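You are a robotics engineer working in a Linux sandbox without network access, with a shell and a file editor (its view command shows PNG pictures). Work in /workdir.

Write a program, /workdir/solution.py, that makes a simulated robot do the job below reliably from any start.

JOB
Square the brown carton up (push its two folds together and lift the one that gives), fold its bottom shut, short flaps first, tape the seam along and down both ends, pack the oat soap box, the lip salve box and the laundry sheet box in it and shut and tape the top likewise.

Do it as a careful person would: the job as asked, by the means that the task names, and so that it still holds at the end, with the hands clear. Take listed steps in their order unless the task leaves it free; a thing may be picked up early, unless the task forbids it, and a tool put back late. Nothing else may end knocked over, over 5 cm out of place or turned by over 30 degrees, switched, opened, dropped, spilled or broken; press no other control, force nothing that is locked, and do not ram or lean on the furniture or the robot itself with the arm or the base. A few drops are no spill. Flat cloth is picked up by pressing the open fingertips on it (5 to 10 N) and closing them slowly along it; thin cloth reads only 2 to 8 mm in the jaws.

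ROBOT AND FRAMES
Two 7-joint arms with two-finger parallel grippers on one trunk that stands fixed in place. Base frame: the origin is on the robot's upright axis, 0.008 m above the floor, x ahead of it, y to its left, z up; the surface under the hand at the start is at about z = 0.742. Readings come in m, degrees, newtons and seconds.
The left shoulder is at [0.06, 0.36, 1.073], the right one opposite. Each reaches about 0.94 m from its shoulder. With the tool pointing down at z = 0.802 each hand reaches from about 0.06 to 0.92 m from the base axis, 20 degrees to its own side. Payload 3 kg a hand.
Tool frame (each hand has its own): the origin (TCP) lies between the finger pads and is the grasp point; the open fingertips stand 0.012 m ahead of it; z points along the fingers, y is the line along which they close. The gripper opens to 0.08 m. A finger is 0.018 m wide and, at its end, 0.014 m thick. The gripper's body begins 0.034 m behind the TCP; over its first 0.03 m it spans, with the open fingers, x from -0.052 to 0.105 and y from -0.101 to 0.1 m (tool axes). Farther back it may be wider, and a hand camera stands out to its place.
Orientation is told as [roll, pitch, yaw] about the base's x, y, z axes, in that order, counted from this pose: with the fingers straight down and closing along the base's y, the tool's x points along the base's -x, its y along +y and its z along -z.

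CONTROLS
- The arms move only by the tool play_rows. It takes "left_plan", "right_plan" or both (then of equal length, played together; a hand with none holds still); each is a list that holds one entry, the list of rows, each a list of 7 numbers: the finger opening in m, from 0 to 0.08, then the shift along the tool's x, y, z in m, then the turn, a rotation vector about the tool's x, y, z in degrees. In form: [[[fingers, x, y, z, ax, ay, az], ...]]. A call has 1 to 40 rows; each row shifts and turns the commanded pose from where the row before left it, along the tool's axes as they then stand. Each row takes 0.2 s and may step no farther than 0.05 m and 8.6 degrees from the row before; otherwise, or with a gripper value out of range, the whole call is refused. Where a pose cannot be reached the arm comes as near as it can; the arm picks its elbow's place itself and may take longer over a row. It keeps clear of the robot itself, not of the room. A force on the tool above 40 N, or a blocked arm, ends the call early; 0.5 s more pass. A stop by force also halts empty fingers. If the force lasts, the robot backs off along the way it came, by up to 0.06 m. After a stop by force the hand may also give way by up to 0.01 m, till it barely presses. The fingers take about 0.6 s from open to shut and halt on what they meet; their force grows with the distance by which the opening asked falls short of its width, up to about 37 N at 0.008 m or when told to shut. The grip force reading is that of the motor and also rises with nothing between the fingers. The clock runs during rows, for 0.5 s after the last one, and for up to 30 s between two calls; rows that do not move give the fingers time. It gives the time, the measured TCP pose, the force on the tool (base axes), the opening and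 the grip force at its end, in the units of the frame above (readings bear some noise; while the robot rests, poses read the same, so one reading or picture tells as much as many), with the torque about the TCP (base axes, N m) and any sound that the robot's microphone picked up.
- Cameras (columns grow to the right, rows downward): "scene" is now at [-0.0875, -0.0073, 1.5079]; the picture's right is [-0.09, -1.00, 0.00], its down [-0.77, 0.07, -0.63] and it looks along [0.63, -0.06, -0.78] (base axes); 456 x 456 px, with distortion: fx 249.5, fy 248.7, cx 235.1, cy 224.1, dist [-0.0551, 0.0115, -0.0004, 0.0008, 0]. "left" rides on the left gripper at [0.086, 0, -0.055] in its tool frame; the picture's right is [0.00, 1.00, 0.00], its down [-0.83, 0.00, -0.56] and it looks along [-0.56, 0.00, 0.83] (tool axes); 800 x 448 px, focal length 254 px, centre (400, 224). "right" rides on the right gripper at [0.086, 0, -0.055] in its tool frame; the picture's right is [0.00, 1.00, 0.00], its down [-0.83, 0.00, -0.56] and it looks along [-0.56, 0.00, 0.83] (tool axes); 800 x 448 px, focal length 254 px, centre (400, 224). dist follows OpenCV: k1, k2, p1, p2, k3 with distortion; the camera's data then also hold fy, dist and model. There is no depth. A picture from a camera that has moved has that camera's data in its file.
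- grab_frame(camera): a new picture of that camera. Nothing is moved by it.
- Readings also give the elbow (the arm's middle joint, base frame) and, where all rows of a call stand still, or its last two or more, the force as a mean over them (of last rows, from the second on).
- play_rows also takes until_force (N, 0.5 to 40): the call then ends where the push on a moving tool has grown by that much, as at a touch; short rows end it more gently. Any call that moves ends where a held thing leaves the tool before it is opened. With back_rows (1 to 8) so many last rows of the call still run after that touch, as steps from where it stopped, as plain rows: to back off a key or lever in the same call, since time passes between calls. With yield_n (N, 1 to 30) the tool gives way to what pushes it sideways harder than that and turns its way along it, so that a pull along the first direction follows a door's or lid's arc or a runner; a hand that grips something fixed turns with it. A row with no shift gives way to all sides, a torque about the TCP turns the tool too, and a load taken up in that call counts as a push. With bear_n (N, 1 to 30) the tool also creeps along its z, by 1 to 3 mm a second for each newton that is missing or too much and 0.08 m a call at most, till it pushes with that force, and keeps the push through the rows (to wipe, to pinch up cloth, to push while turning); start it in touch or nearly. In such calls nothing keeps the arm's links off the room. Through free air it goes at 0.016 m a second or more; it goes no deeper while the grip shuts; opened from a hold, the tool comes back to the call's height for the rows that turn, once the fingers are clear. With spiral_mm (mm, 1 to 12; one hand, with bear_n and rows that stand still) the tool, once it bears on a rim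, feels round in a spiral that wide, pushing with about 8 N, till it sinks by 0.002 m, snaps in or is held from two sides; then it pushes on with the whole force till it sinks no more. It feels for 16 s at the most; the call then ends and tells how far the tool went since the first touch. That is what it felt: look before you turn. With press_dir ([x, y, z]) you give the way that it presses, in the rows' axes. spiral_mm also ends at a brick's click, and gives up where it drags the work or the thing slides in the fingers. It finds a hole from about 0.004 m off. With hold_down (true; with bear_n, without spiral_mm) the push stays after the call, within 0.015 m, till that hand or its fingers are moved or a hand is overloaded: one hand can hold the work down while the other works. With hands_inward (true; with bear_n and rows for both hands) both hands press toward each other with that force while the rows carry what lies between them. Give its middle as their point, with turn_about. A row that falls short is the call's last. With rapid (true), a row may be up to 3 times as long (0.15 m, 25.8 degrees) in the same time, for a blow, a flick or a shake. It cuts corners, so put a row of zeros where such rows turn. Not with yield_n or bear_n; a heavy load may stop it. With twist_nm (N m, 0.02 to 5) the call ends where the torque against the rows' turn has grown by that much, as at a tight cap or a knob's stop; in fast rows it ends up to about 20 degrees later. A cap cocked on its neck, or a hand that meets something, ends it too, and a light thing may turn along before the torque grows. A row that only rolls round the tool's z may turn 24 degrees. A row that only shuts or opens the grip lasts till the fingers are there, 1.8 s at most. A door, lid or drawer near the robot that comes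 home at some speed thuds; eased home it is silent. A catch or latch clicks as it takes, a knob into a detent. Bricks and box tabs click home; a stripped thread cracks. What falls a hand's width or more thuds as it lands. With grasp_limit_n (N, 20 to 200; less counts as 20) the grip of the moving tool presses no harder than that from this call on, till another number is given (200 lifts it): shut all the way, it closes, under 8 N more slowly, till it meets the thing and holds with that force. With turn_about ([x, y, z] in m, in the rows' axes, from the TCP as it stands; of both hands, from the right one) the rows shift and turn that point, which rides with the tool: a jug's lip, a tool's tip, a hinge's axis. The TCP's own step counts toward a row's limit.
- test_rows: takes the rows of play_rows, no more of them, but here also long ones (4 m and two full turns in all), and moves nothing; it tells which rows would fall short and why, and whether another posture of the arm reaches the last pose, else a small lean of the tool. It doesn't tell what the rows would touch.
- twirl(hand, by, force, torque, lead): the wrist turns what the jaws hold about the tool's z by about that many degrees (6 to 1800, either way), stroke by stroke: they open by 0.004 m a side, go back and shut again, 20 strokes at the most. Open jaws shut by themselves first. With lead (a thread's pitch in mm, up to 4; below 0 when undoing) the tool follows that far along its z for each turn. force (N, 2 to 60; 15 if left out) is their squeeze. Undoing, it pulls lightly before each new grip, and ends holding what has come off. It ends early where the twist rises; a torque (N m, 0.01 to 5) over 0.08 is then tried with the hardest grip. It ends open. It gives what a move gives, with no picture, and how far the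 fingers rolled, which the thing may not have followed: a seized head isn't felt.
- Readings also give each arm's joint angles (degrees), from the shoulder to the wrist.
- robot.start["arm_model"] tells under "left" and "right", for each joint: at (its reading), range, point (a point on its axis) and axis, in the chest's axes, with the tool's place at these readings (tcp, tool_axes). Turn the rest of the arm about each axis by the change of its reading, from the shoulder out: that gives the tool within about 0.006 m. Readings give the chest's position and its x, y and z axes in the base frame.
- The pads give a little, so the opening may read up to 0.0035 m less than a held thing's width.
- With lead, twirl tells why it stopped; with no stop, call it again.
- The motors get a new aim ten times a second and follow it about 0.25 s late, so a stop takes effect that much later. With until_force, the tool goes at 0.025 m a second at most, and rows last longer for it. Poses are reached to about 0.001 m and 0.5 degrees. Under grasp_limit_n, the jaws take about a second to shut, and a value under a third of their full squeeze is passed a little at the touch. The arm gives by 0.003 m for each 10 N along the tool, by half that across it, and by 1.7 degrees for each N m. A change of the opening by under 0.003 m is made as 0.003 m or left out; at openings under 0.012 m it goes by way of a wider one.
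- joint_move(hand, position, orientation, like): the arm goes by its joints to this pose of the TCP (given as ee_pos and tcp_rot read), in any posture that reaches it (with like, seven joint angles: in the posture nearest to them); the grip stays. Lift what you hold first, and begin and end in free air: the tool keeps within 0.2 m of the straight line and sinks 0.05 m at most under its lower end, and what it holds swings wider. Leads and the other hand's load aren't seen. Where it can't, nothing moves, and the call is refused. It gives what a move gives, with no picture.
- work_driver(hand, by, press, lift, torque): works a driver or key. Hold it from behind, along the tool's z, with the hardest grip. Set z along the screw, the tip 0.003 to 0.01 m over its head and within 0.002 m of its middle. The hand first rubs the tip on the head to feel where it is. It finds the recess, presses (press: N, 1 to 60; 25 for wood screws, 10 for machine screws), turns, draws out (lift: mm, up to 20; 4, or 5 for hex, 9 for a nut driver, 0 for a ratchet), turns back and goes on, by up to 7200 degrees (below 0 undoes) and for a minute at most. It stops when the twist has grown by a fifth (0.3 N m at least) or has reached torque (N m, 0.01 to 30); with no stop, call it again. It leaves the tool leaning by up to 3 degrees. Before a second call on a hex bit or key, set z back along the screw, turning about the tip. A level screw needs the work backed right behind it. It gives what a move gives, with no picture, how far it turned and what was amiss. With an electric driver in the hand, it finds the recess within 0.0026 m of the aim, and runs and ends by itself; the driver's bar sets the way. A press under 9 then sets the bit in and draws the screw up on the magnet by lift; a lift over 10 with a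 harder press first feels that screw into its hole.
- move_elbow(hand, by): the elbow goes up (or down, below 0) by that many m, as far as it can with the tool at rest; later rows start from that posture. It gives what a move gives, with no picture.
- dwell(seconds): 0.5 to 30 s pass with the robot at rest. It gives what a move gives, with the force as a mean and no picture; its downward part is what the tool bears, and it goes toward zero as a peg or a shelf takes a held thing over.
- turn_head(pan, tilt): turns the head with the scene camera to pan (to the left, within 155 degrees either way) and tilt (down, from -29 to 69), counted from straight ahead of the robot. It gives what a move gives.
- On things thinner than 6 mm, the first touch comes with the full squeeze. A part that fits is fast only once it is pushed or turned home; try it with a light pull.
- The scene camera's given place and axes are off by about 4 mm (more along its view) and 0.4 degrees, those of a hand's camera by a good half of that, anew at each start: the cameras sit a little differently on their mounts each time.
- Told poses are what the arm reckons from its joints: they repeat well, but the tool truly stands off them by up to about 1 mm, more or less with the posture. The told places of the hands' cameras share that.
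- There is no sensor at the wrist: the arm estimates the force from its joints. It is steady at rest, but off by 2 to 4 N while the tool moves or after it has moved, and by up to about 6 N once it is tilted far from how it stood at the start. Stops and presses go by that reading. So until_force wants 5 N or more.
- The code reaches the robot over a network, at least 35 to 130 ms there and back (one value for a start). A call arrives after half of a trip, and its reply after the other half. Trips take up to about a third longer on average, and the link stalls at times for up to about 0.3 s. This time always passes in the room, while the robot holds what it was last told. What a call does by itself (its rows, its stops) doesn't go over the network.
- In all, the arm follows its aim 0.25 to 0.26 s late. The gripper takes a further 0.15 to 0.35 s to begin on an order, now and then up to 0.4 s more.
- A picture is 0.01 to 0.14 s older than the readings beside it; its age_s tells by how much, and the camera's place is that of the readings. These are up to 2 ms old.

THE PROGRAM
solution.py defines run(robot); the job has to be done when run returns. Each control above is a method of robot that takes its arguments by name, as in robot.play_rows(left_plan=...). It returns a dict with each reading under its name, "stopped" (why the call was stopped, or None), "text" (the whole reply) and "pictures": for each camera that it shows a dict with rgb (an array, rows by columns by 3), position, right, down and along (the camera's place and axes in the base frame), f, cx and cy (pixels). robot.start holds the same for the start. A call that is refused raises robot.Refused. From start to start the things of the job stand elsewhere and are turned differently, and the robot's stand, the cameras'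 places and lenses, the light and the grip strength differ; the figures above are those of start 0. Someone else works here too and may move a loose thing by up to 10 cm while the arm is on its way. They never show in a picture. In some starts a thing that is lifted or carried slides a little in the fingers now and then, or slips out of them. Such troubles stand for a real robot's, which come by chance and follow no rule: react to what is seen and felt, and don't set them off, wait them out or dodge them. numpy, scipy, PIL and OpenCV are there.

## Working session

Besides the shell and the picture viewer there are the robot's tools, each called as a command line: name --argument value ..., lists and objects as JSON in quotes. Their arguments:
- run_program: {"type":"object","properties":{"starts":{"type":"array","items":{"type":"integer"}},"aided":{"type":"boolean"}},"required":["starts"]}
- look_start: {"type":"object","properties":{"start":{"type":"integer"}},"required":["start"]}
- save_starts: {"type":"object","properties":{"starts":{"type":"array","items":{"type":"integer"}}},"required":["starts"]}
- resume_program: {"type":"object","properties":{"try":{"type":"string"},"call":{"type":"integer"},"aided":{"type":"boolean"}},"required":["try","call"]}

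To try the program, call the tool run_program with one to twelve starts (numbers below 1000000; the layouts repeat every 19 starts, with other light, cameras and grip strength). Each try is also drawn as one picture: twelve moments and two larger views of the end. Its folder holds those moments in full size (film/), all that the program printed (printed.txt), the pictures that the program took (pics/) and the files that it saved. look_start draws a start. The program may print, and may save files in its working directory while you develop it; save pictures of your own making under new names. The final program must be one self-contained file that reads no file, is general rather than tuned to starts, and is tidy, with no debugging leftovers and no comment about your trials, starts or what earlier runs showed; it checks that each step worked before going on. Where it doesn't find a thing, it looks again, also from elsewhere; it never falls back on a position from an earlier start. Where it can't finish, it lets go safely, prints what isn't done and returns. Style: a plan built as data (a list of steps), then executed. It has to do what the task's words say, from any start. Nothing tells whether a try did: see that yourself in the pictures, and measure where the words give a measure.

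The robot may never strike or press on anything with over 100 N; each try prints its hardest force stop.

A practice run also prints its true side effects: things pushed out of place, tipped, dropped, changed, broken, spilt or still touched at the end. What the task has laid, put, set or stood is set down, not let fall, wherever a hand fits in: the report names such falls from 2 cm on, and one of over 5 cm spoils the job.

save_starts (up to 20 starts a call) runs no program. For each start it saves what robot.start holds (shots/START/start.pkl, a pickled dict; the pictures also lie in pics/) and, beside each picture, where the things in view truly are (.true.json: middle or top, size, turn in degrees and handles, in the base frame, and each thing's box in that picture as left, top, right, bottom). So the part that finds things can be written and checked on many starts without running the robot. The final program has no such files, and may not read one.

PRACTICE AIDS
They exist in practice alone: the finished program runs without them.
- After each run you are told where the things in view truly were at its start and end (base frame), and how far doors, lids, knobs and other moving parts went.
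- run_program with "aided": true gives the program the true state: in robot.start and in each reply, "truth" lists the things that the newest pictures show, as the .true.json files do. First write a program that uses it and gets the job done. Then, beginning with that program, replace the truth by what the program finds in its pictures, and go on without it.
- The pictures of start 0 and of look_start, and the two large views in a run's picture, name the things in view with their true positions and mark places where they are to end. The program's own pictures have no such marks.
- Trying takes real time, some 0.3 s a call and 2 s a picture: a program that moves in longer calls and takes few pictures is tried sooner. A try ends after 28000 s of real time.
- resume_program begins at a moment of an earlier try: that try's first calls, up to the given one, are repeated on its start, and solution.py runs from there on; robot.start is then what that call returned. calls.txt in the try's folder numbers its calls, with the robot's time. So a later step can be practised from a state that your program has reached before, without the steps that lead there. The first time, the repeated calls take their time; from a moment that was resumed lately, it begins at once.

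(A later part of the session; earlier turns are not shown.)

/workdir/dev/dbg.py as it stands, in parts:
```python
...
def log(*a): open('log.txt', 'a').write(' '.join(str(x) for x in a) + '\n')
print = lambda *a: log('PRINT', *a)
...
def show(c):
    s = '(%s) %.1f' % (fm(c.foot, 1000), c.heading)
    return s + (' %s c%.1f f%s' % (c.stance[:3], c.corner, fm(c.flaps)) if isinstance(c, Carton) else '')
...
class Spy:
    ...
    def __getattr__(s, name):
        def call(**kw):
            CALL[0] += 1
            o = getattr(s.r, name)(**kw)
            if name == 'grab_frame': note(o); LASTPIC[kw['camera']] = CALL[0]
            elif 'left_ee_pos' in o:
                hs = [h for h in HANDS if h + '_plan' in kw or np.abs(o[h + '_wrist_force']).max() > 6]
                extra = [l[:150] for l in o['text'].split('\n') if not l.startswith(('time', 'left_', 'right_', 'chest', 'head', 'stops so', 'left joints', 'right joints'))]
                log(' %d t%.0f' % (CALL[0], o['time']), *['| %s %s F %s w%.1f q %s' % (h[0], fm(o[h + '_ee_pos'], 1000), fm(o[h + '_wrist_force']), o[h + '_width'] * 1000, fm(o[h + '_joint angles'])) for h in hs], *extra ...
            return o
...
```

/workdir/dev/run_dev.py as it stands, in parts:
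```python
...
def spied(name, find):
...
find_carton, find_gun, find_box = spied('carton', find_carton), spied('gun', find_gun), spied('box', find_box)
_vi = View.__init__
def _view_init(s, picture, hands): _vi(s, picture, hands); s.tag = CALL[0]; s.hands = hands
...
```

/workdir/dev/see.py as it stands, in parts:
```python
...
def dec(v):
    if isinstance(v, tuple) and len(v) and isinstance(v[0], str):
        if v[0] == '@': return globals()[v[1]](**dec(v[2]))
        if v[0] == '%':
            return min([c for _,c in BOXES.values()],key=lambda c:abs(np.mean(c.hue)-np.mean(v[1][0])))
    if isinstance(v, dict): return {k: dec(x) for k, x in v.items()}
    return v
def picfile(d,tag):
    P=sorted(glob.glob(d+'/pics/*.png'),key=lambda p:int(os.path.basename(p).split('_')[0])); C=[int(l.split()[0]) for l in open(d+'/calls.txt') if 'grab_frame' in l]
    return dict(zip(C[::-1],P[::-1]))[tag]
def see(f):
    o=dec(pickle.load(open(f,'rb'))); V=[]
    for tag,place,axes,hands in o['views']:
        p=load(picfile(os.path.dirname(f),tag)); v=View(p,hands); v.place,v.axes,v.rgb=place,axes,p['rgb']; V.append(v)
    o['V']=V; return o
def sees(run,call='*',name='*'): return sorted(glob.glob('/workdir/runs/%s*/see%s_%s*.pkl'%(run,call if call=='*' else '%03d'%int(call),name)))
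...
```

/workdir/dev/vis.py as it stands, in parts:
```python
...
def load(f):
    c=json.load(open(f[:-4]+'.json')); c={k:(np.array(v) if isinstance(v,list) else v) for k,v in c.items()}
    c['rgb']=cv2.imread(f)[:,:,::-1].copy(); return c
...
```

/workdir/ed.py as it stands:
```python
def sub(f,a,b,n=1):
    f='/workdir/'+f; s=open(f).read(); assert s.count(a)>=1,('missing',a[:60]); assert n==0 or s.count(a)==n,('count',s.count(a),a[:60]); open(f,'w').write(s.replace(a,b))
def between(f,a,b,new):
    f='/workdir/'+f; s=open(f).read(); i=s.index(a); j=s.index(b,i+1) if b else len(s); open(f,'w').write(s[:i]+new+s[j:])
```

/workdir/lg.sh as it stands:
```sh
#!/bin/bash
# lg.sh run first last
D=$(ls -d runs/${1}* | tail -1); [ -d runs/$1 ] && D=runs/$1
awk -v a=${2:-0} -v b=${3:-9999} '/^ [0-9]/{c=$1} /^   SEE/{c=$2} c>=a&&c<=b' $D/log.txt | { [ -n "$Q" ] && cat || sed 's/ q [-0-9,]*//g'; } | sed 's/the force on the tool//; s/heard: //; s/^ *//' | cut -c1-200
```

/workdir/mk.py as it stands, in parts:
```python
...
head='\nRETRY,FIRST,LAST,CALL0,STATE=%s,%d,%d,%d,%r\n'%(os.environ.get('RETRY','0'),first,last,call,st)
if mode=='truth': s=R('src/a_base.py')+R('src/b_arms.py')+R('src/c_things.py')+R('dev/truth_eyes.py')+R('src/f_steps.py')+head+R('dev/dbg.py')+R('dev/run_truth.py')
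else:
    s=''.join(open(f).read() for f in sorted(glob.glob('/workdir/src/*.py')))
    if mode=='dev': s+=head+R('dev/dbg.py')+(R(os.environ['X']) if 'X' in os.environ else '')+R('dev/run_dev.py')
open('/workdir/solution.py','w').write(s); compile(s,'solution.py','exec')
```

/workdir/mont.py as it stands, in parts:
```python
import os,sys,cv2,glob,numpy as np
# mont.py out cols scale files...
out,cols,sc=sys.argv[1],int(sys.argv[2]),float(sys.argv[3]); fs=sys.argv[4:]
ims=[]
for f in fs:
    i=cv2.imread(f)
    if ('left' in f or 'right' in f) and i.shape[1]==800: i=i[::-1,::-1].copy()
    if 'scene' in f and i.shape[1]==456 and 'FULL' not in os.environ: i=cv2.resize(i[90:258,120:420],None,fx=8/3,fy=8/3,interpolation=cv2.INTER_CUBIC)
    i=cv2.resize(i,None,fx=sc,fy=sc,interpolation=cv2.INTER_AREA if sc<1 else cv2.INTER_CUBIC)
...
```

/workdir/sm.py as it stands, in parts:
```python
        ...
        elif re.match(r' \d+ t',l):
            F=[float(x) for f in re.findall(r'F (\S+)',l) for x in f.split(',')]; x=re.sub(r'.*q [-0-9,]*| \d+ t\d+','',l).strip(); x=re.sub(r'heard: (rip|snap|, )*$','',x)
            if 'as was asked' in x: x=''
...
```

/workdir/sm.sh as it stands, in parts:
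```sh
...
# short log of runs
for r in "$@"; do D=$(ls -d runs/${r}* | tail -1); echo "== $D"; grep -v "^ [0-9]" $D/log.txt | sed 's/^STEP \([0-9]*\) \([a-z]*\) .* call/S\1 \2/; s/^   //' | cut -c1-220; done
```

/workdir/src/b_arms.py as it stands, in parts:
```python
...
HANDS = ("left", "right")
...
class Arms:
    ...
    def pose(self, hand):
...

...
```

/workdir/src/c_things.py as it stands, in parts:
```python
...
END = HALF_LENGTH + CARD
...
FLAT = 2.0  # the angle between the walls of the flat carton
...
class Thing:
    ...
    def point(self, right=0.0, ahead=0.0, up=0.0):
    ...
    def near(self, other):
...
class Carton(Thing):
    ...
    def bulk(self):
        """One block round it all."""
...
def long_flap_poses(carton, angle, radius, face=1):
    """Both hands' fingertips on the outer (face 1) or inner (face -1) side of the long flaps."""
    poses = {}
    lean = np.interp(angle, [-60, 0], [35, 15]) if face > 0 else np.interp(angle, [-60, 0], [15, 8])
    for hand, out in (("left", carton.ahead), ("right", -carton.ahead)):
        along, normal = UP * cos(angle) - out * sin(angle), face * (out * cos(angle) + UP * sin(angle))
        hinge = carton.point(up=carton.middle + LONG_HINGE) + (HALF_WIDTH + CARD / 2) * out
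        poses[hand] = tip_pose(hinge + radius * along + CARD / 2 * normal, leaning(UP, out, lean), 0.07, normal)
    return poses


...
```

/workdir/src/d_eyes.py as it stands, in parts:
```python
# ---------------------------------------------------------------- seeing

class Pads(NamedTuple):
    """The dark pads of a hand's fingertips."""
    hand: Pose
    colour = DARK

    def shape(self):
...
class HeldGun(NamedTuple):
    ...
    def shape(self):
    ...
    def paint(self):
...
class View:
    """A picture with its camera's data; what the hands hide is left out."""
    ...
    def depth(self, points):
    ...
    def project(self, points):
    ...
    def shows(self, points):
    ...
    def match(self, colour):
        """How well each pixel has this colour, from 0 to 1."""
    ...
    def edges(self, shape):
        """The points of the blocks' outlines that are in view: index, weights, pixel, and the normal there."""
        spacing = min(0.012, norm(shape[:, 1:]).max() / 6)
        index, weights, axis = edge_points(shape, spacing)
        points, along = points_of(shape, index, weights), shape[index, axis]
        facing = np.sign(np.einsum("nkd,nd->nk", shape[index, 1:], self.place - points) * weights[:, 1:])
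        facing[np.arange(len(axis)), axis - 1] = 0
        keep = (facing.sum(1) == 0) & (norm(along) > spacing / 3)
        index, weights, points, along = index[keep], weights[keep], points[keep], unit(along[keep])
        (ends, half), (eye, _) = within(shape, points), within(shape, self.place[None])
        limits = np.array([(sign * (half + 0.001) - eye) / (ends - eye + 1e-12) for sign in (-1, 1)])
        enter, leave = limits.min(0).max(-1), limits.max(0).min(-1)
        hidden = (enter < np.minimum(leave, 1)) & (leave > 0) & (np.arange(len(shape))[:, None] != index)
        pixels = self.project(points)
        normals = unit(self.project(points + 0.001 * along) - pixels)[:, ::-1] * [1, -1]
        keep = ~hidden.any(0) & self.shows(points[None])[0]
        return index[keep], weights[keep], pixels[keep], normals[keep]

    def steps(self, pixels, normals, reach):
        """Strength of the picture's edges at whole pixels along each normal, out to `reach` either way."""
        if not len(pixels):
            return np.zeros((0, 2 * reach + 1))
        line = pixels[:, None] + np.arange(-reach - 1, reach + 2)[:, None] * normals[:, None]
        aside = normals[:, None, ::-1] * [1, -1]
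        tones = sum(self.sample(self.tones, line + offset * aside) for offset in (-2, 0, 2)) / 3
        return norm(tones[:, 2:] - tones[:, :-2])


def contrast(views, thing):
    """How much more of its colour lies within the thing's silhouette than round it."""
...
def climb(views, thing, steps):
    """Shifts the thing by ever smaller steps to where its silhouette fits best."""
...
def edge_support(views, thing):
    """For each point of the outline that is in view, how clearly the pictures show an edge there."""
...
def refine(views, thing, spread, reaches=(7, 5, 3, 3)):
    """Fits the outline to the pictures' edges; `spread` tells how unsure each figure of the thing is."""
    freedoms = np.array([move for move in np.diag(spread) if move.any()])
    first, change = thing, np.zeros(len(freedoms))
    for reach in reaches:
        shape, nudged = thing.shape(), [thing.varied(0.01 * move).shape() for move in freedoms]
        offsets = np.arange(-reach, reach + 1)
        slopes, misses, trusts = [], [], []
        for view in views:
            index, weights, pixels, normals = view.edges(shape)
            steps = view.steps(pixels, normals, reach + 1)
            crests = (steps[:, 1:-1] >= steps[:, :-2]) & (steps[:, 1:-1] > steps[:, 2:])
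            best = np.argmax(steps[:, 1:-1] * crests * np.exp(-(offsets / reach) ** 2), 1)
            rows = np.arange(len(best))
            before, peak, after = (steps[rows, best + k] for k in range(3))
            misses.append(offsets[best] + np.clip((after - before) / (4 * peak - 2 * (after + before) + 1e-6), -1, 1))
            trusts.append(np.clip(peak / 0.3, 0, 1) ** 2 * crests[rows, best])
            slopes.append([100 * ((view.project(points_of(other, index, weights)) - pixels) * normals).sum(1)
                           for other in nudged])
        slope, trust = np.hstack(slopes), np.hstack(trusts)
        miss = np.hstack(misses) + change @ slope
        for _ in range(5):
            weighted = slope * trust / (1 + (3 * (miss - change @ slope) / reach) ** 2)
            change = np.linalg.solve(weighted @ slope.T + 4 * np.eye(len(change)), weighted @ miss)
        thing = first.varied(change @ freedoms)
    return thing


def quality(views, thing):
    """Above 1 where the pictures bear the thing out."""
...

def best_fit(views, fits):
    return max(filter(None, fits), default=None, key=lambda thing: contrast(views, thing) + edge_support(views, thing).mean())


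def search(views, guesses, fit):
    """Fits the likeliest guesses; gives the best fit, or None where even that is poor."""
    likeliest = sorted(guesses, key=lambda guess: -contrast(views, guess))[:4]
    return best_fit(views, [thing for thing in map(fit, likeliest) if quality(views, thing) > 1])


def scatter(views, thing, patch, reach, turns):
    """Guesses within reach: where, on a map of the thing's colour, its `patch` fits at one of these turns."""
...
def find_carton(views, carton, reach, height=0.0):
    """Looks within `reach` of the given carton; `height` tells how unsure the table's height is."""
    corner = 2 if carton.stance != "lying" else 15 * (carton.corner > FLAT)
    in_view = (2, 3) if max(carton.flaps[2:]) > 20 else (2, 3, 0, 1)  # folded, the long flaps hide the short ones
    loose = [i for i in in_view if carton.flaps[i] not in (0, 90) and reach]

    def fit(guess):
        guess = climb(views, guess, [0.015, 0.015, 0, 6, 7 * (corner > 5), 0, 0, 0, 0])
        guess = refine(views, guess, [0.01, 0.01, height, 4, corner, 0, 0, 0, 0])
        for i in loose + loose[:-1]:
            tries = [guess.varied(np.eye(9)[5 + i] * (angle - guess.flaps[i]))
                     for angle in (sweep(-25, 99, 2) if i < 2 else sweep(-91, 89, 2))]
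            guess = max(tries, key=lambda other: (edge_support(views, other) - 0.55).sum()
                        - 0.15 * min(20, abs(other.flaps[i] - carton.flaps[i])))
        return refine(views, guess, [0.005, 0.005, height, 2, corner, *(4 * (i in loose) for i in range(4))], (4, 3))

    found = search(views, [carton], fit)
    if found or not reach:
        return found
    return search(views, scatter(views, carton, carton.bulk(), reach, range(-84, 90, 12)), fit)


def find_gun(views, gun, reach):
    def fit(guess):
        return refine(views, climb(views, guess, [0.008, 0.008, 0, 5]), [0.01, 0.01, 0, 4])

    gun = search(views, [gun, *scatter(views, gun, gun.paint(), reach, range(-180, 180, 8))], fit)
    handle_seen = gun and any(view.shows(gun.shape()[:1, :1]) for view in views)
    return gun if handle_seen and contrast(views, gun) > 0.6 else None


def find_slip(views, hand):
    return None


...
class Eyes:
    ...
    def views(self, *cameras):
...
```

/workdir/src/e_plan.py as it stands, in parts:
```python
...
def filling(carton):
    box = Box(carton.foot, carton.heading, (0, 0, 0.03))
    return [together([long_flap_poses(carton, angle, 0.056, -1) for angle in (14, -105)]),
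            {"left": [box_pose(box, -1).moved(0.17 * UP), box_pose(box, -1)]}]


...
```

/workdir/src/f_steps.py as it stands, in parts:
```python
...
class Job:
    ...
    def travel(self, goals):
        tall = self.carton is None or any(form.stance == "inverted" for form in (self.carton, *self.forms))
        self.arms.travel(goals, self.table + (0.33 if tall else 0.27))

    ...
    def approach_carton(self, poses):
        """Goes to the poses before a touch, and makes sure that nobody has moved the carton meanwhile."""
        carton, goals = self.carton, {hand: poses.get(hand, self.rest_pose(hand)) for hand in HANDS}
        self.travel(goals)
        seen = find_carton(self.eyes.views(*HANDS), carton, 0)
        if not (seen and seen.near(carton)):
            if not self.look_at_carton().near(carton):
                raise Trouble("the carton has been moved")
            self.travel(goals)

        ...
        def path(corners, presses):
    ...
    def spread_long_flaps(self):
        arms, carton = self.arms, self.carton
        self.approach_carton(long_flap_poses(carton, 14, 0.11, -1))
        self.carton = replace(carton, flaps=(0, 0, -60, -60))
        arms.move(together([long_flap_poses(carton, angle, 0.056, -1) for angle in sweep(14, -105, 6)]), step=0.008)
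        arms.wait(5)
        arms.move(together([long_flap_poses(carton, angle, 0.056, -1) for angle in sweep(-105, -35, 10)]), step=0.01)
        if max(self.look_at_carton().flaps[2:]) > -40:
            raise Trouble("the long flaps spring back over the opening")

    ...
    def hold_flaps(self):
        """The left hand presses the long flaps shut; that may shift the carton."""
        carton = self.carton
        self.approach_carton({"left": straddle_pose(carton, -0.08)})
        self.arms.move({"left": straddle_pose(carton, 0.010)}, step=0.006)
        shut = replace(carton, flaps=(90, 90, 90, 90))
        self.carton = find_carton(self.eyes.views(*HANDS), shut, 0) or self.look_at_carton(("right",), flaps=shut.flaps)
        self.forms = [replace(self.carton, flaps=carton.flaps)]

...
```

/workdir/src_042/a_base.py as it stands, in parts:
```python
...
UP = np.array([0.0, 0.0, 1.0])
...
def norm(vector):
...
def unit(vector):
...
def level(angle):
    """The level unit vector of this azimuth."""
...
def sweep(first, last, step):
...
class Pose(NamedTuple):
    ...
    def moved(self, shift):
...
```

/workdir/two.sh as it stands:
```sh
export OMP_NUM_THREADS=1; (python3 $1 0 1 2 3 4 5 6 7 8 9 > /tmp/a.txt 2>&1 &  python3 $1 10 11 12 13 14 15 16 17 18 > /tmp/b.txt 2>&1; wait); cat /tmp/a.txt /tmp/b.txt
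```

```bash
cd /workdir && for s in 38 43; do grep -m1 -A26 "pressed 15" runs/045_start$s/log.txt | sed 's/ q [-0-9,]*//g' | cut -c1-110; done; grep -A12 "pressed 15" runs/045_start38/log.txt | tail -13| sed 's/ q [-0-9,]*//g' | cut -c1-110
```

```text
   pressed 15 depth 5
 156 t317 | l 601,-64,935 F -0,1,14 w79.9
 157 t322 | l 601,-64,935 F -1,1,14 w79.9 | r 366,-215,1030 F 3,-4,-6 w22.1
 158 t323 | l 601,-64,935 F -0,0,14 w79.9 | r 374,-212,1029 F 2,-3,-6 w22.1
 159 t324 | l 601,-64,935 F -1,0,14 w79.9 | r 376,-211,1030 F 2,-4,-6 w22.1
 160 t324 | l 601,-64,935 F -0,0,14 w79.9 | r 376,-211,1029 F 2,-4,-6 w22.1
 161 t325 | l 601,-64,935 F -0,0,14 w79.9 | r 377,-210,1029 F -1,-6,-6 w22.1 heard: rip
 162 t326 | l 601,-64,935 F 0,0,14 w79.9 | r 380,-210,1012 F -2,-6,-5 w22.1
 163 t327 | l 601,-64,935 F 1,0,14 w79.9 | r 380,-210,1012 F -3,-6,-5 w22.1
 164 t328 | l 602,-64,935 F 2,0,14 w79.9 | r 381,-209,1013 F -4,-7,-5 w22.1
 165 t329 | l 602,-63,935 F 2,0,14 w79.9 | r 382,-208,1012 F -4,-7,-5 w22.1
 166 t329 | l 603,-63,935 F 4,0,13 w79.9 | r 384,-208,1012 F -6,-7,-4 w22.1
 167 t330 | l 603,-63,935 F 4,1,14 w79.9 | r 385,-207,1012 F -6,-7,-5 w22.1
 168 t331 | l 603,-63,935 F 5,1,12 w79.7 | r 387,-206,1012 F -5,-7,-5 w22.1
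 169 t332 | l 604,-62,935 F 6,1,13 w79.7 | r 388,-206,1012 F -6,-8,-5 w22.1
 170 t332 | l 604,-62,935 F 6,2,13 w79.4 | r 390,-206,1012 F -5,-7,-6 w22.1
 171 t333 | l 604,-62,935 F 6,2,13 w79.4 | r 391,-205,1012 F -6,-8,-5 w22.1
 172 t334 | l 604,-62,935 F 5,2,13 w79.4 | r 401,-201,1003 F -5,-7,-5 w22.1 heard: rip
   pressed 17 depth 19
 173 t335 | l 604,-62,935 F 6,2,12 w79.4 | r 414,-197,1016 F -0,-5,-7 w22.1
 174 t336 | l 604,-62,935 F 5,2,13 w79.4 | r 423,-193,1023 F -1,-5,-6 w22.1
 175 t337 | l 604,-62,935 F 6,2,13 w79.4 | r 433,-190,1030 F -4,-6,-6 w22.1 heard: snap
 176 t339 | l 603,-62,935 F 4,2,13 w79.4 | r 387,-206,1030 F 2,-4,-8 w22.1
 177 t341 | l 603,-62,935 F 4,1,13 w79.4 | r 388,-206,1152 F 1,-5,-6 w22.1
 178 t342 | l 601,-63,977 F 1,0,2 w79.9
 179 t344 | l 559,49,977 F 1,-2,0 w79.9
 180 t345 | l 559,49,1074 F 2,0,0 w79.9
   pressed 15 depth 4
 169 t369 | l 621,87,950 F -3,2,13 w80.1
 170 t374 | l 621,87,950 F -2,1,13 w80.1 | r 348,27,1046 F 3,4,-3 w22.0
 171 t375 | l 621,87,950 F -3,1,14 w80.1 | r 356,27,1044 F 1,4,-3 w22.0
 172 t376 | l 621,88,950 F -1,1,12 w80.1 | r 358,27,1045 F -2,5,-3 w22.0
 173 t376 | l 622,88,950 F 1,1,12 w80.1 | r 358,28,1045 F -2,4,-2 w22.0 heard: rip
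 174 t378 | l 622,88,950 F 1,0,12 w80.1 | r 361,28,1028 F -2,3,-2 w22.0 heard: rip
 175 t379 | l 622,88,950 F 1,0,12 w80.1 | r 372,28,1020 F -2,4,-1 w22.0 heard: rip
   pressed 18 depth 4
 176 t380 | l 622,88,950 F 1,1,13 w80.1 | r 384,27,1032 F 2,6,-4 w22.0
 177 t381 | l 622,88,950 F 1,1,13 w80.1 | r 395,28,1040 F 2,4,-4 w22.0
 178 t383 | l 622,88,950 F 1,1,13 w80.1 | r 405,27,1045 F 1,4,-5 w22.0 heard: snap
 179 t385 | l 622,88,950 F 1,1,12 w80.1 | r 356,27,1045 F 3,4,-3 w22.0
 180 t387 | l 622,88,950 F 1,2,12 w80.1 | r 356,28,1167 F 2,4,-6 w22.0
 181 t388 | l 620,88,993 F -1,-1,-2 w80.1
 182 t389 | l 621,208,993 F 0,0,-1 w80.1
 183 t391 | l 620,208,1089 F 0,0,-2 w80.1
 184 t394
 185 t400 | r 545,-451,837 F -0,3,-3 w22.0
 186 t403 | r 545,-452,788 F 0,3,-3 w22.0
 187 t404 | r 545,-452,788 F 2,2,1 w59.8
 188 t407 | l 440,270,1118 F 1,-0,-0 w80.1 | r 545,-452,1088 F 1,1,-1 w59.8
 189 t409
 190 t412
 191 t413 | l 554,143,1203 F 1,1,-1 w80.1 | r 644,-105,1203 F 0,1,2 w80.1
   SEE 193 carton r0.25 true (624,28,758) 90.3 inv c87.7 f90,90,90,90 err 1,-0,0/0.2 c0 f0,0,-0,-0 q0.85,0.97
   SEE 193 carton r0.25 true (624,28,758) 90.3 inv c87.7 f90,90,90,90 err 1,-0,0/0.2 c0 f-3,-2,-2,-2 q0.85,0.8
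   pressed 15 depth 7
 252 t462 | l 590,-25,935 F -1,-1,16 w79.9
 253 t466 | l 590,-25,935 F -1,-2,16 w79.9 | r 354,-176,1030 F 2,-4,-6 w22.1
 254 t467 | l 590,-25,935 F -1,-2,16 w79.9 | r 362,-173,1029 F 2,-5,-7 w22.1
 255 t468 | l 590,-25,935 F -1,-2,16 w79.9 | r 363,-172,1028 F 2,-4,-7 w22.1
 256 t468 | l 590,-25,935 F -2,-1,16 w79.9 | r 365,-172,1028 F 2,-4,-7 w22.1
 257 t469 | l 590,-25,935 F -1,-2,16 w79.9 | r 366,-172,1028 F 1,-5,-7 w22.1
 258 t470 | l 590,-25,935 F -1,-2,16 w79.9 | r 366,-171,1029 F -0,-5,-6 w22.1
 259 t471 | l 590,-25,935 F 1,-2,15 w79.9 | r 368,-170,1029 F -2,-6,-6 w22.1 heard: rip
 260 t472 | l 591,-25,935 F 0,-1,16 w79.9 | r 370,-170,1012 F -2,-6,-6 w22.1 heard: rip
 261 t473 | l 591,-25,935 F 1,-1,15 w79.9 | r 380,-166,1004 F -3,-6,-6 w22.1 heard: rip
   pressed 18 depth 8
 262 t474 | l 591,-25,935 F 1,-1,16 w79.9 | r 392,-162,1016 F 1,-5,-8 w22.1
```

```bash
cd /workdir && cat > dev/crop.py <<'E'
# crop.py run:call:x,y,z:half ... -> m.png ; crop round a 3D point (mm), half size in mm
exec(open('dev/see.py').read())
ims=[]
for a in sys.argv[1:]:
    r,c,p,h=a.split(':'); d=glob.glob('runs/%s*'%r)[0]; P=load(picfile(d,int(c))); v=View(P,np.zeros((0,4,3))); p=np.array(eval(p))/1000
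    u=v.project(p); s=v.focal[0]*float(h)/1000/v.depth(p)
    M=np.array([[200/s,0,200-u[0]*200/s],[0,200/s,200-u[1]*200/s]]); ims.append(cv2.warpAffine(P['rgb'][...,::-1],M,(400,400),flags=cv2.INTER_CUBIC))
n=min(4,len(ims)); ims+=[0*ims[0]]*(-len(ims)%n); cv2.imwrite('m.png',np.vstack([np.hstack(ims[i:i+n]) for i in range(0,len(ims),n)]))
E
grep grab runs/045_start38/calls.txt | awk '$1>185&&$1<285{printf "%s %s; ",$1,$NF}'; grep -h "heard" runs/045*/log.txt | sed 's/.*heard/heard/' | sort | uniq -c; python3 dev/crop.py 045_start38:191:523,-153,900:90 045_start38:189:523,-153,900:90 045_start43:231:512,-75,860:120
```

```text
189 grab_frame; 190 grab_frame; 191 grab_frame; 192 grab_frame; 193 grab_frame; 200 grab_frame; 201 grab_frame; 205 grab_frame; 206 grab_frame; 212 grab_frame; 213 grab_frame; 217 grab_frame; 218 grab_frame; 220 grab_frame; 221 grab_frame; 224 grab_frame; 229 grab_frame; 278 grab_frame; 279 grab_frame; 283 grab_frame; 284 grab_frame;     141 heard: rip
      8 heard: snap
```

View /workdir/m.png

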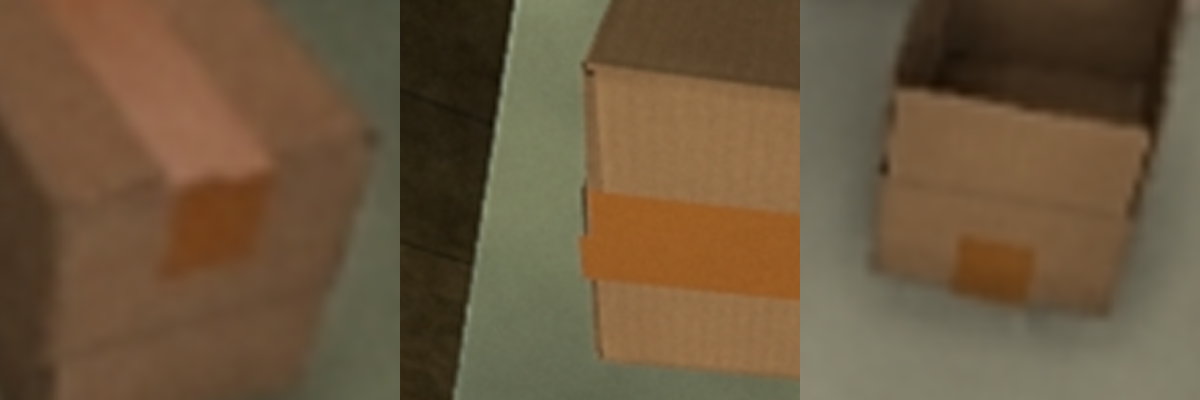

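```bash
cd /workdir && cat > dev/tab.py <<'E'
# tab.py run:piccall:seecall:end -> rectified end wall
exec(open('dev/see.py').read())
ims=[]
for a in sys.argv[1:]:
    r,c,sc,e=a.split(':'); d=glob.glob('runs/%s*'%r)[0]; P=load(picfile(d,int(c))); v=View(P,np.zeros((0,4,3)))
    o=dec(pickle.load(open(sees(r,sc,'carton')[0],'rb'))); k=o['true'] or o['found']
    g=np.array([[k.point(int(e)*END,y,k.lid-z) for y in np.arange(-0.1,0.1,0.0007)] for z in np.arange(-0.02,0.19,0.0007)])
    im=cv2.remap(P['rgb'][...,::-1].copy(),v.project(g).astype(np.float32),None,cv2.INTER_CUBIC)
    for z in range(0,181,20): y=int((z+20)/0.7); cv2.line(im,(0,y),(90,y),(255,255,255)); cv2.putText(im,str(z),(0,y-2),0,0.4,(255,255,255))
    ims.append(im)
cv2.imwrite('m.png',np.hstack(ims))
E
python3 dev/tab.py 045_start38:191:190:-1 045_start39:202:201:-1 045_start42:184:183:-1 045_start43:258:257:-1; grep "SEE 257" runs/045_start43/log.txt
```

```text
   SEE 257 carton r0.25 true (623,-92,758) 80.8 inv c87.7 f90,90,90,90 err 1,0,0/-0.3 c1 f0,0,-0,-0 q0.82,0.95
   SEE 257 carton r0.25 true (623,-92,758) 80.8 inv c87.7 f90,90,90,90 err 1,1,0/-0.2 c1 f-90,-90,-90,-90 q0.81,0.73
```

View /workdir/m.png

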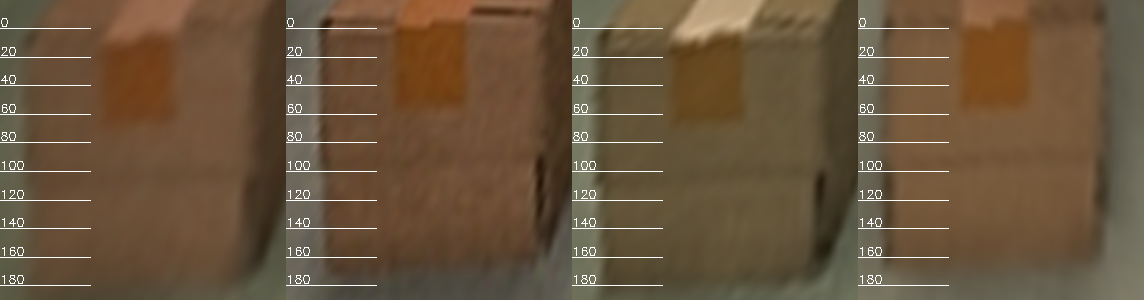

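```bash
cd /workdir && Q=1 ./lg.sh 045_start42 326 331 | cut -c1-330; grep -A8 "STEP.*spread" runs/037_start2/log.txt | cut -c1-200; FULL=1 python3 mont.py m.png 3 1 $(python3 - <<'E'
exec(open('dev/see.py').read())
print(*[picfile('runs/045_start42',c) for c in (331,)],*[picfile('runs/045_start40',c) for c in (308,)])
E
)
```

```text
SEE 327 carton r0.25 true (600,-127,759) 113.8 upr c92.2 f-0,0,1,0 err 0,-0,1/-0.1 c0 f90,90,89,90 q0.73,0.90
SEE 327 carton r0.25 true (600,-127,759) 113.8 upr c92.2 f-0,0,1,0 err 1,-0,1/-0.5 c1 f0,-0,-1,-0 q0.73,0.90
STEP 10 spread the top's long flaps call 327 t614
CHOSE [] m10#14 13s
328 t628
330 t629 | l 572,-68,1062 F -2,-1,1 w69.7 q 28,17,12,100,0,56,-25 left hand out of reach, approached as far as the arm can: row 6 (row 6: the arm would meet the other arm; short by 0.016 m and 1.0 deg
TROUBLE 10 #330 spread_long_flaps approach_carton travel travel swing carry the left hand could not reach its pose
PRINT Could not spread the top's long flaps: the left hand could not reach its pose
STEP 14 spread the top's long flaps call 139 t353
 140 t358 | l 556,-140,981 F -3,5,1 w70.0 q 50,28,-6,95,8,49,-30 | r 585,-223,976 F 2,-5,-0 w70.0 q 118,-26,-102,125,-23,52,-82
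   SEE 142 carton r0 true (571,-182,757) 111.3 upr c92.2 f-0,0,1,-0 err 0,1,1/-0.3 c1 f0,0,-1,0 q0.63,0.68
 143 t364 | l 523,-55,865 F -1,-0,5 w70.0 q 43,26,-1,121,20,21,-45 | r 618,-308,862 F -2,3,3 w70.0 q 124,-43,-120,120,-32,46,-89
 144 t370
 145 t373 | l 534,-85,928 F -2,0,-1 w70.0 q 47,23,-4,113,13,34,-36 | r 606,-279,924 F -0,-0,-1 w70.0 q 120,-35,-111,123,-27,50,-86
 146 t376 | l 517,-87,1145 F -0,-1,-1 w80.0 q 49,10,-6,98,3,65,-18 | r 587,-288,1142 F 0,2,-1 w80.0 q 87,-22,-73,114,-14,73,-80
 147 t379
   SEE 149 carton r0.25 true (572,-182,757) 111.1 upr c92.2 f0,-0,-60,-58 err 0,1,1/-0.1 c0 f0,0,-1,1 q0.73,0.79
```

View /workdir/m.png

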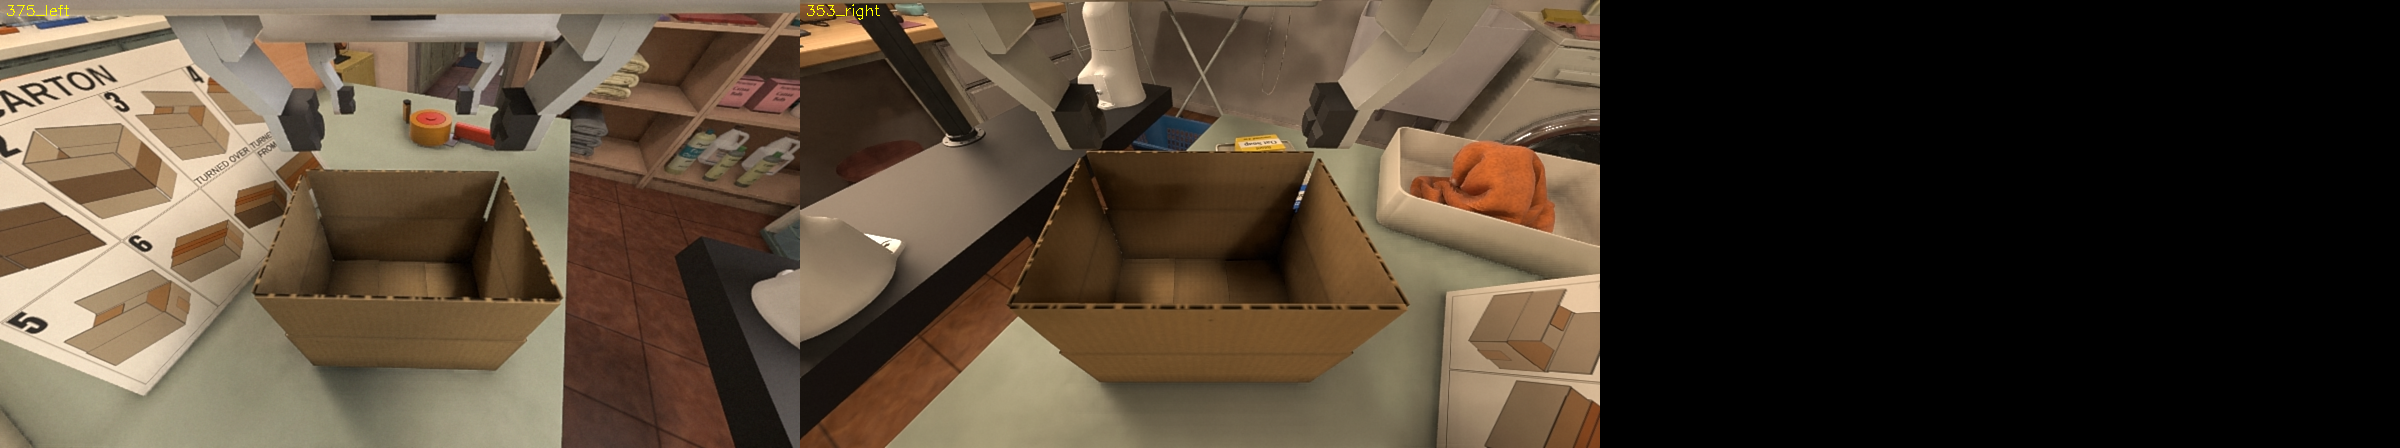

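```bash
cd /workdir && grep "gun" runs/045_start41/log.txt | head -8 | cut -c1-140; FULL=1 OMP_NUM_THREADS=1 python3 dev/see.py 045_start41:160:gun 045_start41:174:gun 045_start43:210:carton
```

```text
STEP 2 find the table's edge, the tape gun and the boxes call 12 t17
   SEE 12 gun r0.5 true (713,-540,743) -3.0 err NONE 
   SEE 15 gun r0.5 true (713,-540,743) -3.0 err -1,-1,1/0.3 q0.68,0.96
   SEE 160 gun r0.16 true (713,-540,743) -3.0 err -136,7,1/180.0 q0.86,0.93
   SEE 164 gun r0.16 true (713,-540,743) -3.0 err -0,-0,1/0.2 q0.91,1.00
   SEE 168 gun r0.16 true (713,-540,743) -3.0 err NONE 
   SEE 171 gun r0.45 true (713,-540,743) -3.0 err -1,-2,1/0.3 q0.77,0.97
   SEE 174 gun r0.16 true (713,-540,743) -3.0 err -131,7,1/179.9 q0.85,0.91
```

View /workdir/m.png

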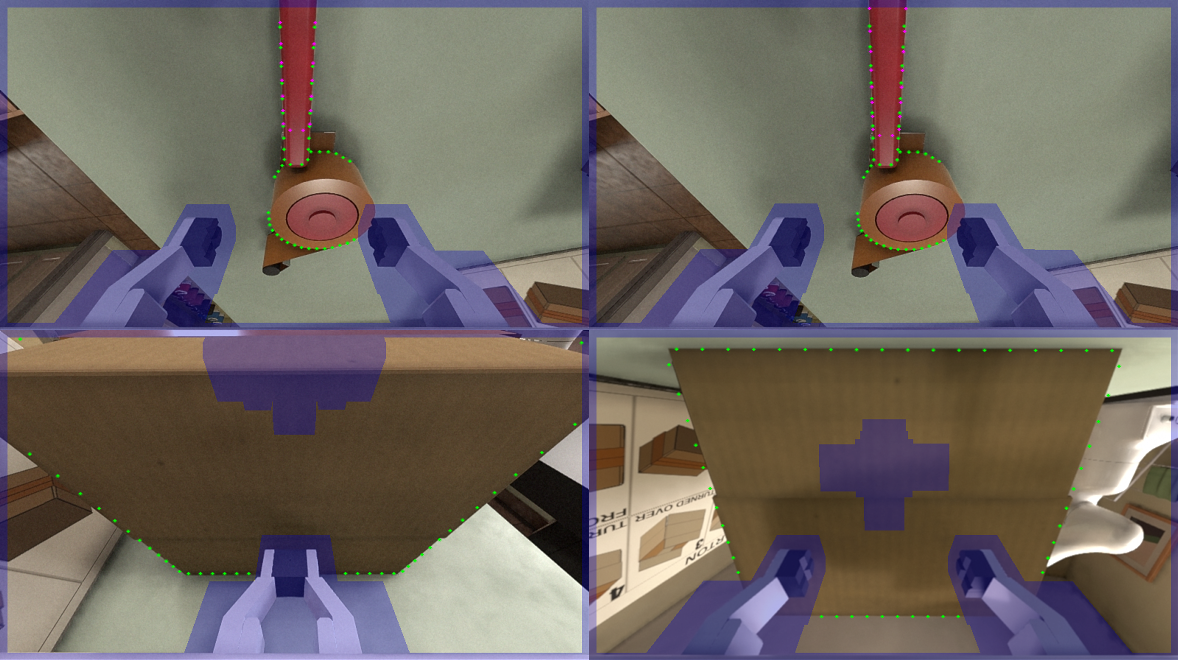

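```bash
cd /workdir && cat > dev/e33.py <<'E'
exec(open('dev/see.py').read())
rng=np.random.default_rng(0)
def conf(V,g):
    c=2 if g.stance!='lying' else 2*(g.corner>FLAT)
    r=refine(V,g,[0.004,0.004,0,1.5,c,*(3*(f not in (0,90)) for f in g.flaps)],(12,8,5,3)); s=edge_support(V,r); return r,s.sum()/(len(s)+2),len(s)
F=[f for f in sorted(glob.glob('runs/04[35]*/see*_carton*.pkl')) if not pickle.load(open(f,'rb'))['args'][0]]
k=int(sys.argv[1])//10; R={}
for f in F[k::2]:
    o=see(f); g=o['guess']; t=o['true']
    if not t or not g.near(t) or g.stance!=t.stance: continue
    call=int(f.split('see')[1][:3]); st=max(int(l.split()[1]) for l in open(os.path.dirname(f)+'/log.txt') if l.startswith('STEP') and int(l.split(' call ')[1].split()[0])<=call)
    r,q,n=conf(o['V'],g); bad=[]
    for d in (0.012,0.02,0.04,0.08):
        g2=replace(g,foot=g.foot+d*level(rng.uniform(0,360))); r2,q2,_=conf(o['V'],g2); bad.append(q2*(r2.near(g2)))
    R.setdefault(st,[]).append('%.0f%s/%.0f'%(100*q,'' if r.near(g) else '!',100*max(bad)))
for st in sorted(R): print(st,*R[st])
E
time bash two.sh dev/e33.py | sort -n
```

```text
    o=see(f); g=o['guess']; t=o['true']
    o=see(f); g=o['guess']; t=o['true']
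  File "/workdir/dev/e33.py", line 9, in <module>
  File "/workdir/dev/e33.py", line 9, in <module>
  File "<string>", line 13, in picfile
  File "<string>", line 13, in picfile
  File "<string>", line 17, in see
  File "<string>", line 17, in see
KeyError: 100
KeyError: 113
Traceback (most recent call last):
Traceback (most recent call last):
real	0m5.532s
user	0m10.259s
sys	0m0.284s
```

```bash
cd /workdir && for r in 045_start38 045_start41 043_start11; do echo $(ls runs/$r/pics/*.png | wc -l) $(grep -c grab runs/$r/calls.txt) $(wc -l < runs/$r/calls.txt); done; ls runs/045_start42/pics | grep png | sort -n | sed -n '1,8p;60,70p' | tr '\n' ' '; sed -n '326,334p' runs/045_start42/calls.txt | cut -c1-100; sed -n '95,102p' runs/043_start11/calls.txt | cut -c1-100;  ./lg.sh 043_start11 92 101 | cut -c1-80
```

```text
95 92 384
101 98 307
45 42 140
000_left.png 000_right.png 000_scene.png 006_left.png 007_right.png 012_left.png 013_right.png 021_left.png 315_left.png 316_right.png 323_left.png 324_right.png 328_left.png 329_right.png 340_left.png 341_right.png 342_scene.png 343_left.png 344_right.png 326 613.6 s grab_frame
327 613.7 s grab_frame
328 627.5 s joint_move
329 629.4 s play_rows
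330 629.4 s grab_frame
331 629.5 s grab_frame
332 629.6 s grab_frame
333 630.8 s play_rows
334 632.7 s play_rows
95 197.2 s play_rows
96 198.6 s play_rows
97 200.7 s joint_move
98 203.3 s joint_move
99 204.6 s play_rows
100 204.7 s grab_frame
101 204.8 s grab_frame
102 209.8 s joint_move
92 t188 | l 570,-104,910 F 0,-1,1 w50.2
93 t190 | l 569,-104,911 F 0,-3,3 w3.3
94 t196 | l 652,-44,994 F 0,-1,1 w3.3
95 t197 | l 652,-44,993 F 1,-1,1 w40.3
96 t199 | l 652,-43,1087 F 1,-2,-1 w40.3 | r 440,-500,1116 F -1,-0,-1 w79.9
97 t201
98 t203
99 t205 | l 608,-10,1201 F 1,-1,-0 w79.9 | r 699,-257,1200 F -1,-3,-0 w79.9
SEE 101 carton r0.25 true (672,-125,756) 80.1 inv c85.2 f-0,0,0,-0 err NONE 
SEE 101 carton r0.25 true (672,-125,756) 80.1 inv c85.2 f-0,0,0,-0 err -2,-1,-0/
STEP 6 fold the bottom's short flaps call 101 t205
CHOSE [0.04, 80.0, 0.0] m4#6 2s
```

```bash
cd /workdir && python3 - <<'E'
from ed import *
sub('dev/see.py',"    return dict(zip(C[::-1],P[::-1]))[tag]","""    if os.path.basename(d)<'046':
        L={int(l.split()[0]) for l in open(d+'/log.txt') if re.match(r' \\d+ t',l)}; k=min(L)-1
        for n in range(min(L),tag+1): k+=n in L or k+1 in C
        tag=k if tag>min(L) else tag
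    return dict(zip(C[::-1],P[::-1]))[tag]""")
sub('dev/dbg.py',"            o = getattr(s.r, name)(**kw)\n","            try: o = getattr(s.r, name)(**kw)\n            except s.Refused as e: CALL[0] -= 1; log('NOTE refused', CALL[0], name, kw.get('hand', ''), str(e)[:200]); raise\n")
sub('dev/dbg.py',"if h + '_plan' in kw or","if h + '_plan' in kw or kw.get('hand') == h or")
E
time bash two.sh dev/e33.py | sort -n
```

```text
1 70/39 81/0 70/0 79/48
1 77/13 79/10 79/43 79/28
3 59/61 74/30 71/0 76/35 82/55 78/10 77/0 81/0 80/45 72/8
3 76/55 74/9 84/0 74/69 74/10 77/33 77/23 79/39 73/43 77/7
4 70/27 76/50 64/0 76/19 73/41
4 80/53 70/42 69/48 63/24
5 83/0 86/44 90/42 82/29 89/22
5 90/41 82/32 88/43
6 73/50 69/41 89/44 82/18 82/44
6 88/0 74/39 93/28 95/36
7 70/25 73/18 74/16 75/20
7 78/23 73/45 78/16 75/0
8 68/20 95/15 91/40 75/30 95/34 84/64 71/39 81/36 82/0 82/24 83/30 68/56 82/25 80/42 70/23 83/32
8 85/18 72/29 93/23 72/52 82/33 88/69 69/51 82/23 72/29 95/58 94/32 94/30 92/0 68/21 79/20 71/29 89/22
9 56/21 67/54 72/28 68/40 58/22 65/26
9 69/20 68/20 64/25 45/33 54/28 70/24
10 59/44
real	0m9.425s
user	0m18.079s
sys	0m0.350s
```

```bash
cd /workdir && python3 - <<'E'
from ed import *
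sub('src/d_eyes.py','''        normals = unit(self.project(points + 0.001 * along) - pixels)[:, ::-1] * [1, -1]
''','''        normals = unit(self.project(points + 0.001 * along) - pixels)[:, ::-1] * [1, -1]
        normals *= np.maximum(1, GRAIN * self.focal[0] / np.maximum(self.depth(points), 0.03))[:, None]
''')
sub('src/d_eyes.py','''"""The points of the blocks' outlines that are in view: index, weights, pixel, and the normal there."""''','''"""The points of the blocks' outlines that are in view: index, weights, pixel, and a step across the edge."""''')
sub('src/d_eyes.py','at whole pixels along each normal','at whole steps along each normal')
sub('src/d_eyes.py','''- pixels) * normals).sum(1)
                           for other''','''- pixels) * normals).sum(1)
                           / norm(normals) ** 2 for other''')
sub('src/d_eyes.py','''-- seeing

''','''-- seeing

GRAIN = 0.0013  # the models are no truer than this, however near the camera comes


''')
E
cat > dev/e33.py <<'E'
exec(open('dev/see.py').read())
rng=np.random.default_rng(0)
def conf(V,g):
    c=2 if g.stance!='lying' else 2*(g.corner>FLAT)
    r=refine(V,g,[0.004,0.004,0,1.5,c,*(3*(f not in (0,90)) for f in g.flaps)]); s=edge_support(V,r); return r,s.sum()/(len(s)+2),contrast(V,r)
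F=[f for f in sorted(glob.glob('runs/04[35]*/see*_carton*.pkl')) if not pickle.load(open(f,'rb'))['args'][0]]
k=int(sys.argv[1])//10; R={}
for f in F[k::2]:
    o=see(f); g=o['guess']; t=o['true']
    if not t or not g.near(t) or g.stance!=t.stance: continue
    call=int(f.split('see')[1][:3]); st=max(int(l.split()[1]) for l in open(os.path.dirname(f)+'/log.txt') if l.startswith('STEP') and int(l.split(' call ')[1].split()[0])<=call)
    r,q,n=conf(o['V'],g); bad=[]
    for d in (0.012,0.02,0.04,0.08):
        g2=replace(g,foot=g.foot+d*level(rng.uniform(0,360))); r2,q2,n2=conf(o['V'],g2); bad.append(q2*(r2.near(g2)))
    R.setdefault(st,[]).append('%.0f%s%s/%.0f'%(100*q,'c%.0f'%(100*n) if n<0.4 else '','' if r.near(g) else '!',100*max(bad)))
for st in sorted(R): print(st,*R[st])
E
time bash two.sh dev/e33.py | sort -n
```

```text
1 74/46 85/0 76/12 85/53
1 82/14 81/11 82/49 83/32
3 72/35 85/36 83/0 87/38 87/57 86/26 86/24 86/0 91/54 83/9
3 80/53 86/29 88/23 85/0 87/13 86/36 86/26 88/43 85/47 85/15
4 76/28 81/59 88/30 88/15 82/48
4 82/58 77/45 73/51 69/50
5 85/61 87/50 92/44 85/30 91/41
5 92/56 83/31 88/47
6 90/52 80/43 96/50 94/32 92/50
6 92/54 91/45 96/33 97/38
7 85/34 89/0 84/29 90/49
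7 88/24 86/53 86/16 83/26
8 88/30 91/36 96/18 89/52 85/32 90/70 92/24 92/41 94/31 93/61 92/39 92/38 91/20 76/38 80/21 92/37 88/23
8 89/23 94/55 93/46 87/41 93/39 88/65 75/44 88/39 90/31 86/30 89/37 85/36 93/28 92/55 93/24 86/39
9 81/15 93/46 89/41 90/51 93/27 79/31
9 89/25 66/27 60/27 74/41 62/31 87/29
10 92/54
real	0m10.617s
user	0m20.687s
sys	0m0.281s
```

```bash
cd /workdir && python3 - <<'E'
from ed import *
between('src/d_eyes.py','def best_fit','def search','''def best_fit(views, fits):
    """The fit that accounts for most of what the pictures show."""
    return max(filter(None, fits), default=None,
               key=lambda thing: contrast(views, thing) * (edge_support(views, thing) - 0.55).sum())


''')
sub('src/d_eyes.py',' not in (0, 90) and reach]',' not in (0, 90)]')
sub('src/d_eyes.py','''    found = search(views, [carton], fit)
    if found or not reach:
        return found
    return search(views, scatter(views, carton, carton.bulk(), reach, range(-84, 90, 12)), fit)
''','''    return search(views, [carton], fit) or search(views, scatter(views, carton, carton.bulk(), reach, range(-84, 90, 12)), fit)


def still_there(views, carton):
    seen = refine(views, carton, [0.004, 0.004, 0, 1.5, 2 * (carton.corner > FLAT), *(3 * (flap not in (0, 90)) for flap in carton.flaps)])
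    return seen.near(carton) and quality(views, seen) > 1.05
''')
between('src/d_eyes.py','def find_gun','def find_slip','''def find_gun(views, gun, reach):
    def fit(guess):
        gun = refine(views, climb(views, guess, [0.008, 0.008, 0, 5]), [0.01, 0.01, 0, 4])
        handle_and_roll = gun.shape()[None, :2, 0]
        return gun if any(view.shows(handle_and_roll).all() for view in views) and contrast(views, gun) > 0.6 else None

    return search(views, [gun], fit) or search(views, scatter(views, gun, gun.paint(), reach, range(-180, 180, 8)), fit)


''')
sub('src/d_eyes.py','if quality(views, thing) > 1])','if thing and quality(views, thing) > 1])')
sub('src/f_steps.py','''        seen = find_carton(self.eyes.views(*HANDS), carton, 0)
        if not (seen and seen.near(carton)):
''','''        if not still_there(self.eyes.views(*HANDS), carton):
''')
sub('src/f_steps.py','shut, 0) or','shut, 0.05) or')
sub('src/c_things.py','lean = np.interp(angle, [-60, 0], [35, 15]) if face > 0 else np.interp(angle, [-60, 0], [15, 8])','lean = np.interp(angle, [-60, 0], [35, 15]) if face > 0 else 15')
sub('src/f_steps.py','self.approach_carton(long_flap_poses(carton, 14, 0.11, -1))','self.approach_carton({hand: pose.moved(0.05 * UP) for hand, pose in long_flap_poses(carton, 10, 0.056, -1).items()})')
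sub('src/f_steps.py','sweep(14, -105, 6)','sweep(10, -105, 6)')
sub('src/e_plan.py','for angle in (14, -105)','for angle in (10, -105)')
sub('dev/run_dev.py',"_vi = View.__init__","""_st = still_there
still_there = lambda views, carton: spied('carton', lambda v, c, r: c if _st(v, c) else None)(views, carton, 0)
_vi = View.__init__""")
E
cat > dev/e34.py <<'E'
exec(open('dev/see.py').read())
seen=set()
for f in sorted(glob.glob('runs/045*/see*_carton*.pkl')):
    o=dec(pickle.load(open(f,'rb'))); t=o['true']
    if not o['args'][0] or not t or not (t.stance=='upright' or min(t.flaps)>85): continue
    key=(os.path.dirname(f),t.stance,int(t.heading/10))
    if key in seen: continue
    seen.add(key); o=see(f); V=o['V']
    R=[find_carton(V,replace(t,stance=s,flaps=fl,corner=90),0.05) for s,fl in (('inverted',(90,)*4),('upright',(0,)*4))]
    print(f[9:-4],t.stance,[r and '%.0f'%(contrast(V,r)*(edge_support(V,r)-0.55).sum()) for r in R])
E
OMP_NUM_THREADS=1 python3 dev/e34.py
```

```text
start38/see190_carton29 inverted ['77', '54']
start38/see213_carton33 inverted ['76', '54']
start38/see316_carton43 upright ['62', '73']
start38/see336_carton47 upright ['55', '63']
start39/see201_carton31 inverted ['66', '41']
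start39/see287_carton40 inverted ['64', '39']
start39/see312_carton43 upright ['48', '53']
start39/see339_carton47 inverted ['55', '33']
start40/see207_carton33 inverted ['70', '48']
start40/see232_carton37 upright ['61', '69']
start41/see157_carton33 inverted ['22', '19']
start42/see183_carton27 inverted ['63', '46']
start42/see273_carton36 upright ['54', '65']
start43/see193_carton31 inverted ['71', '38']
start43/see205_carton34 inverted ['71', '39']
start43/see230_carton37 upright ['56', '60']
start43/see257_carton41 inverted ['68', '41']
start43/see284_carton45 upright ['55', '56']
```

```bash
cd /workdir && sed -i "s/for r in R\])$/for r in R],'%.2f'%taped_share(V,R[0]))/" dev/e34.py && OMP_NUM_THREADS=1 python3 dev/e34.py | awk '{print $2,$5}' | sort | uniq -c
```

```text
      1 inverted 0.00
     10 inverted 1.00
      2 upright 0.25
      1 upright 0.33
      2 upright 0.50
      1 upright 0.58
      1 upright 0.75
```

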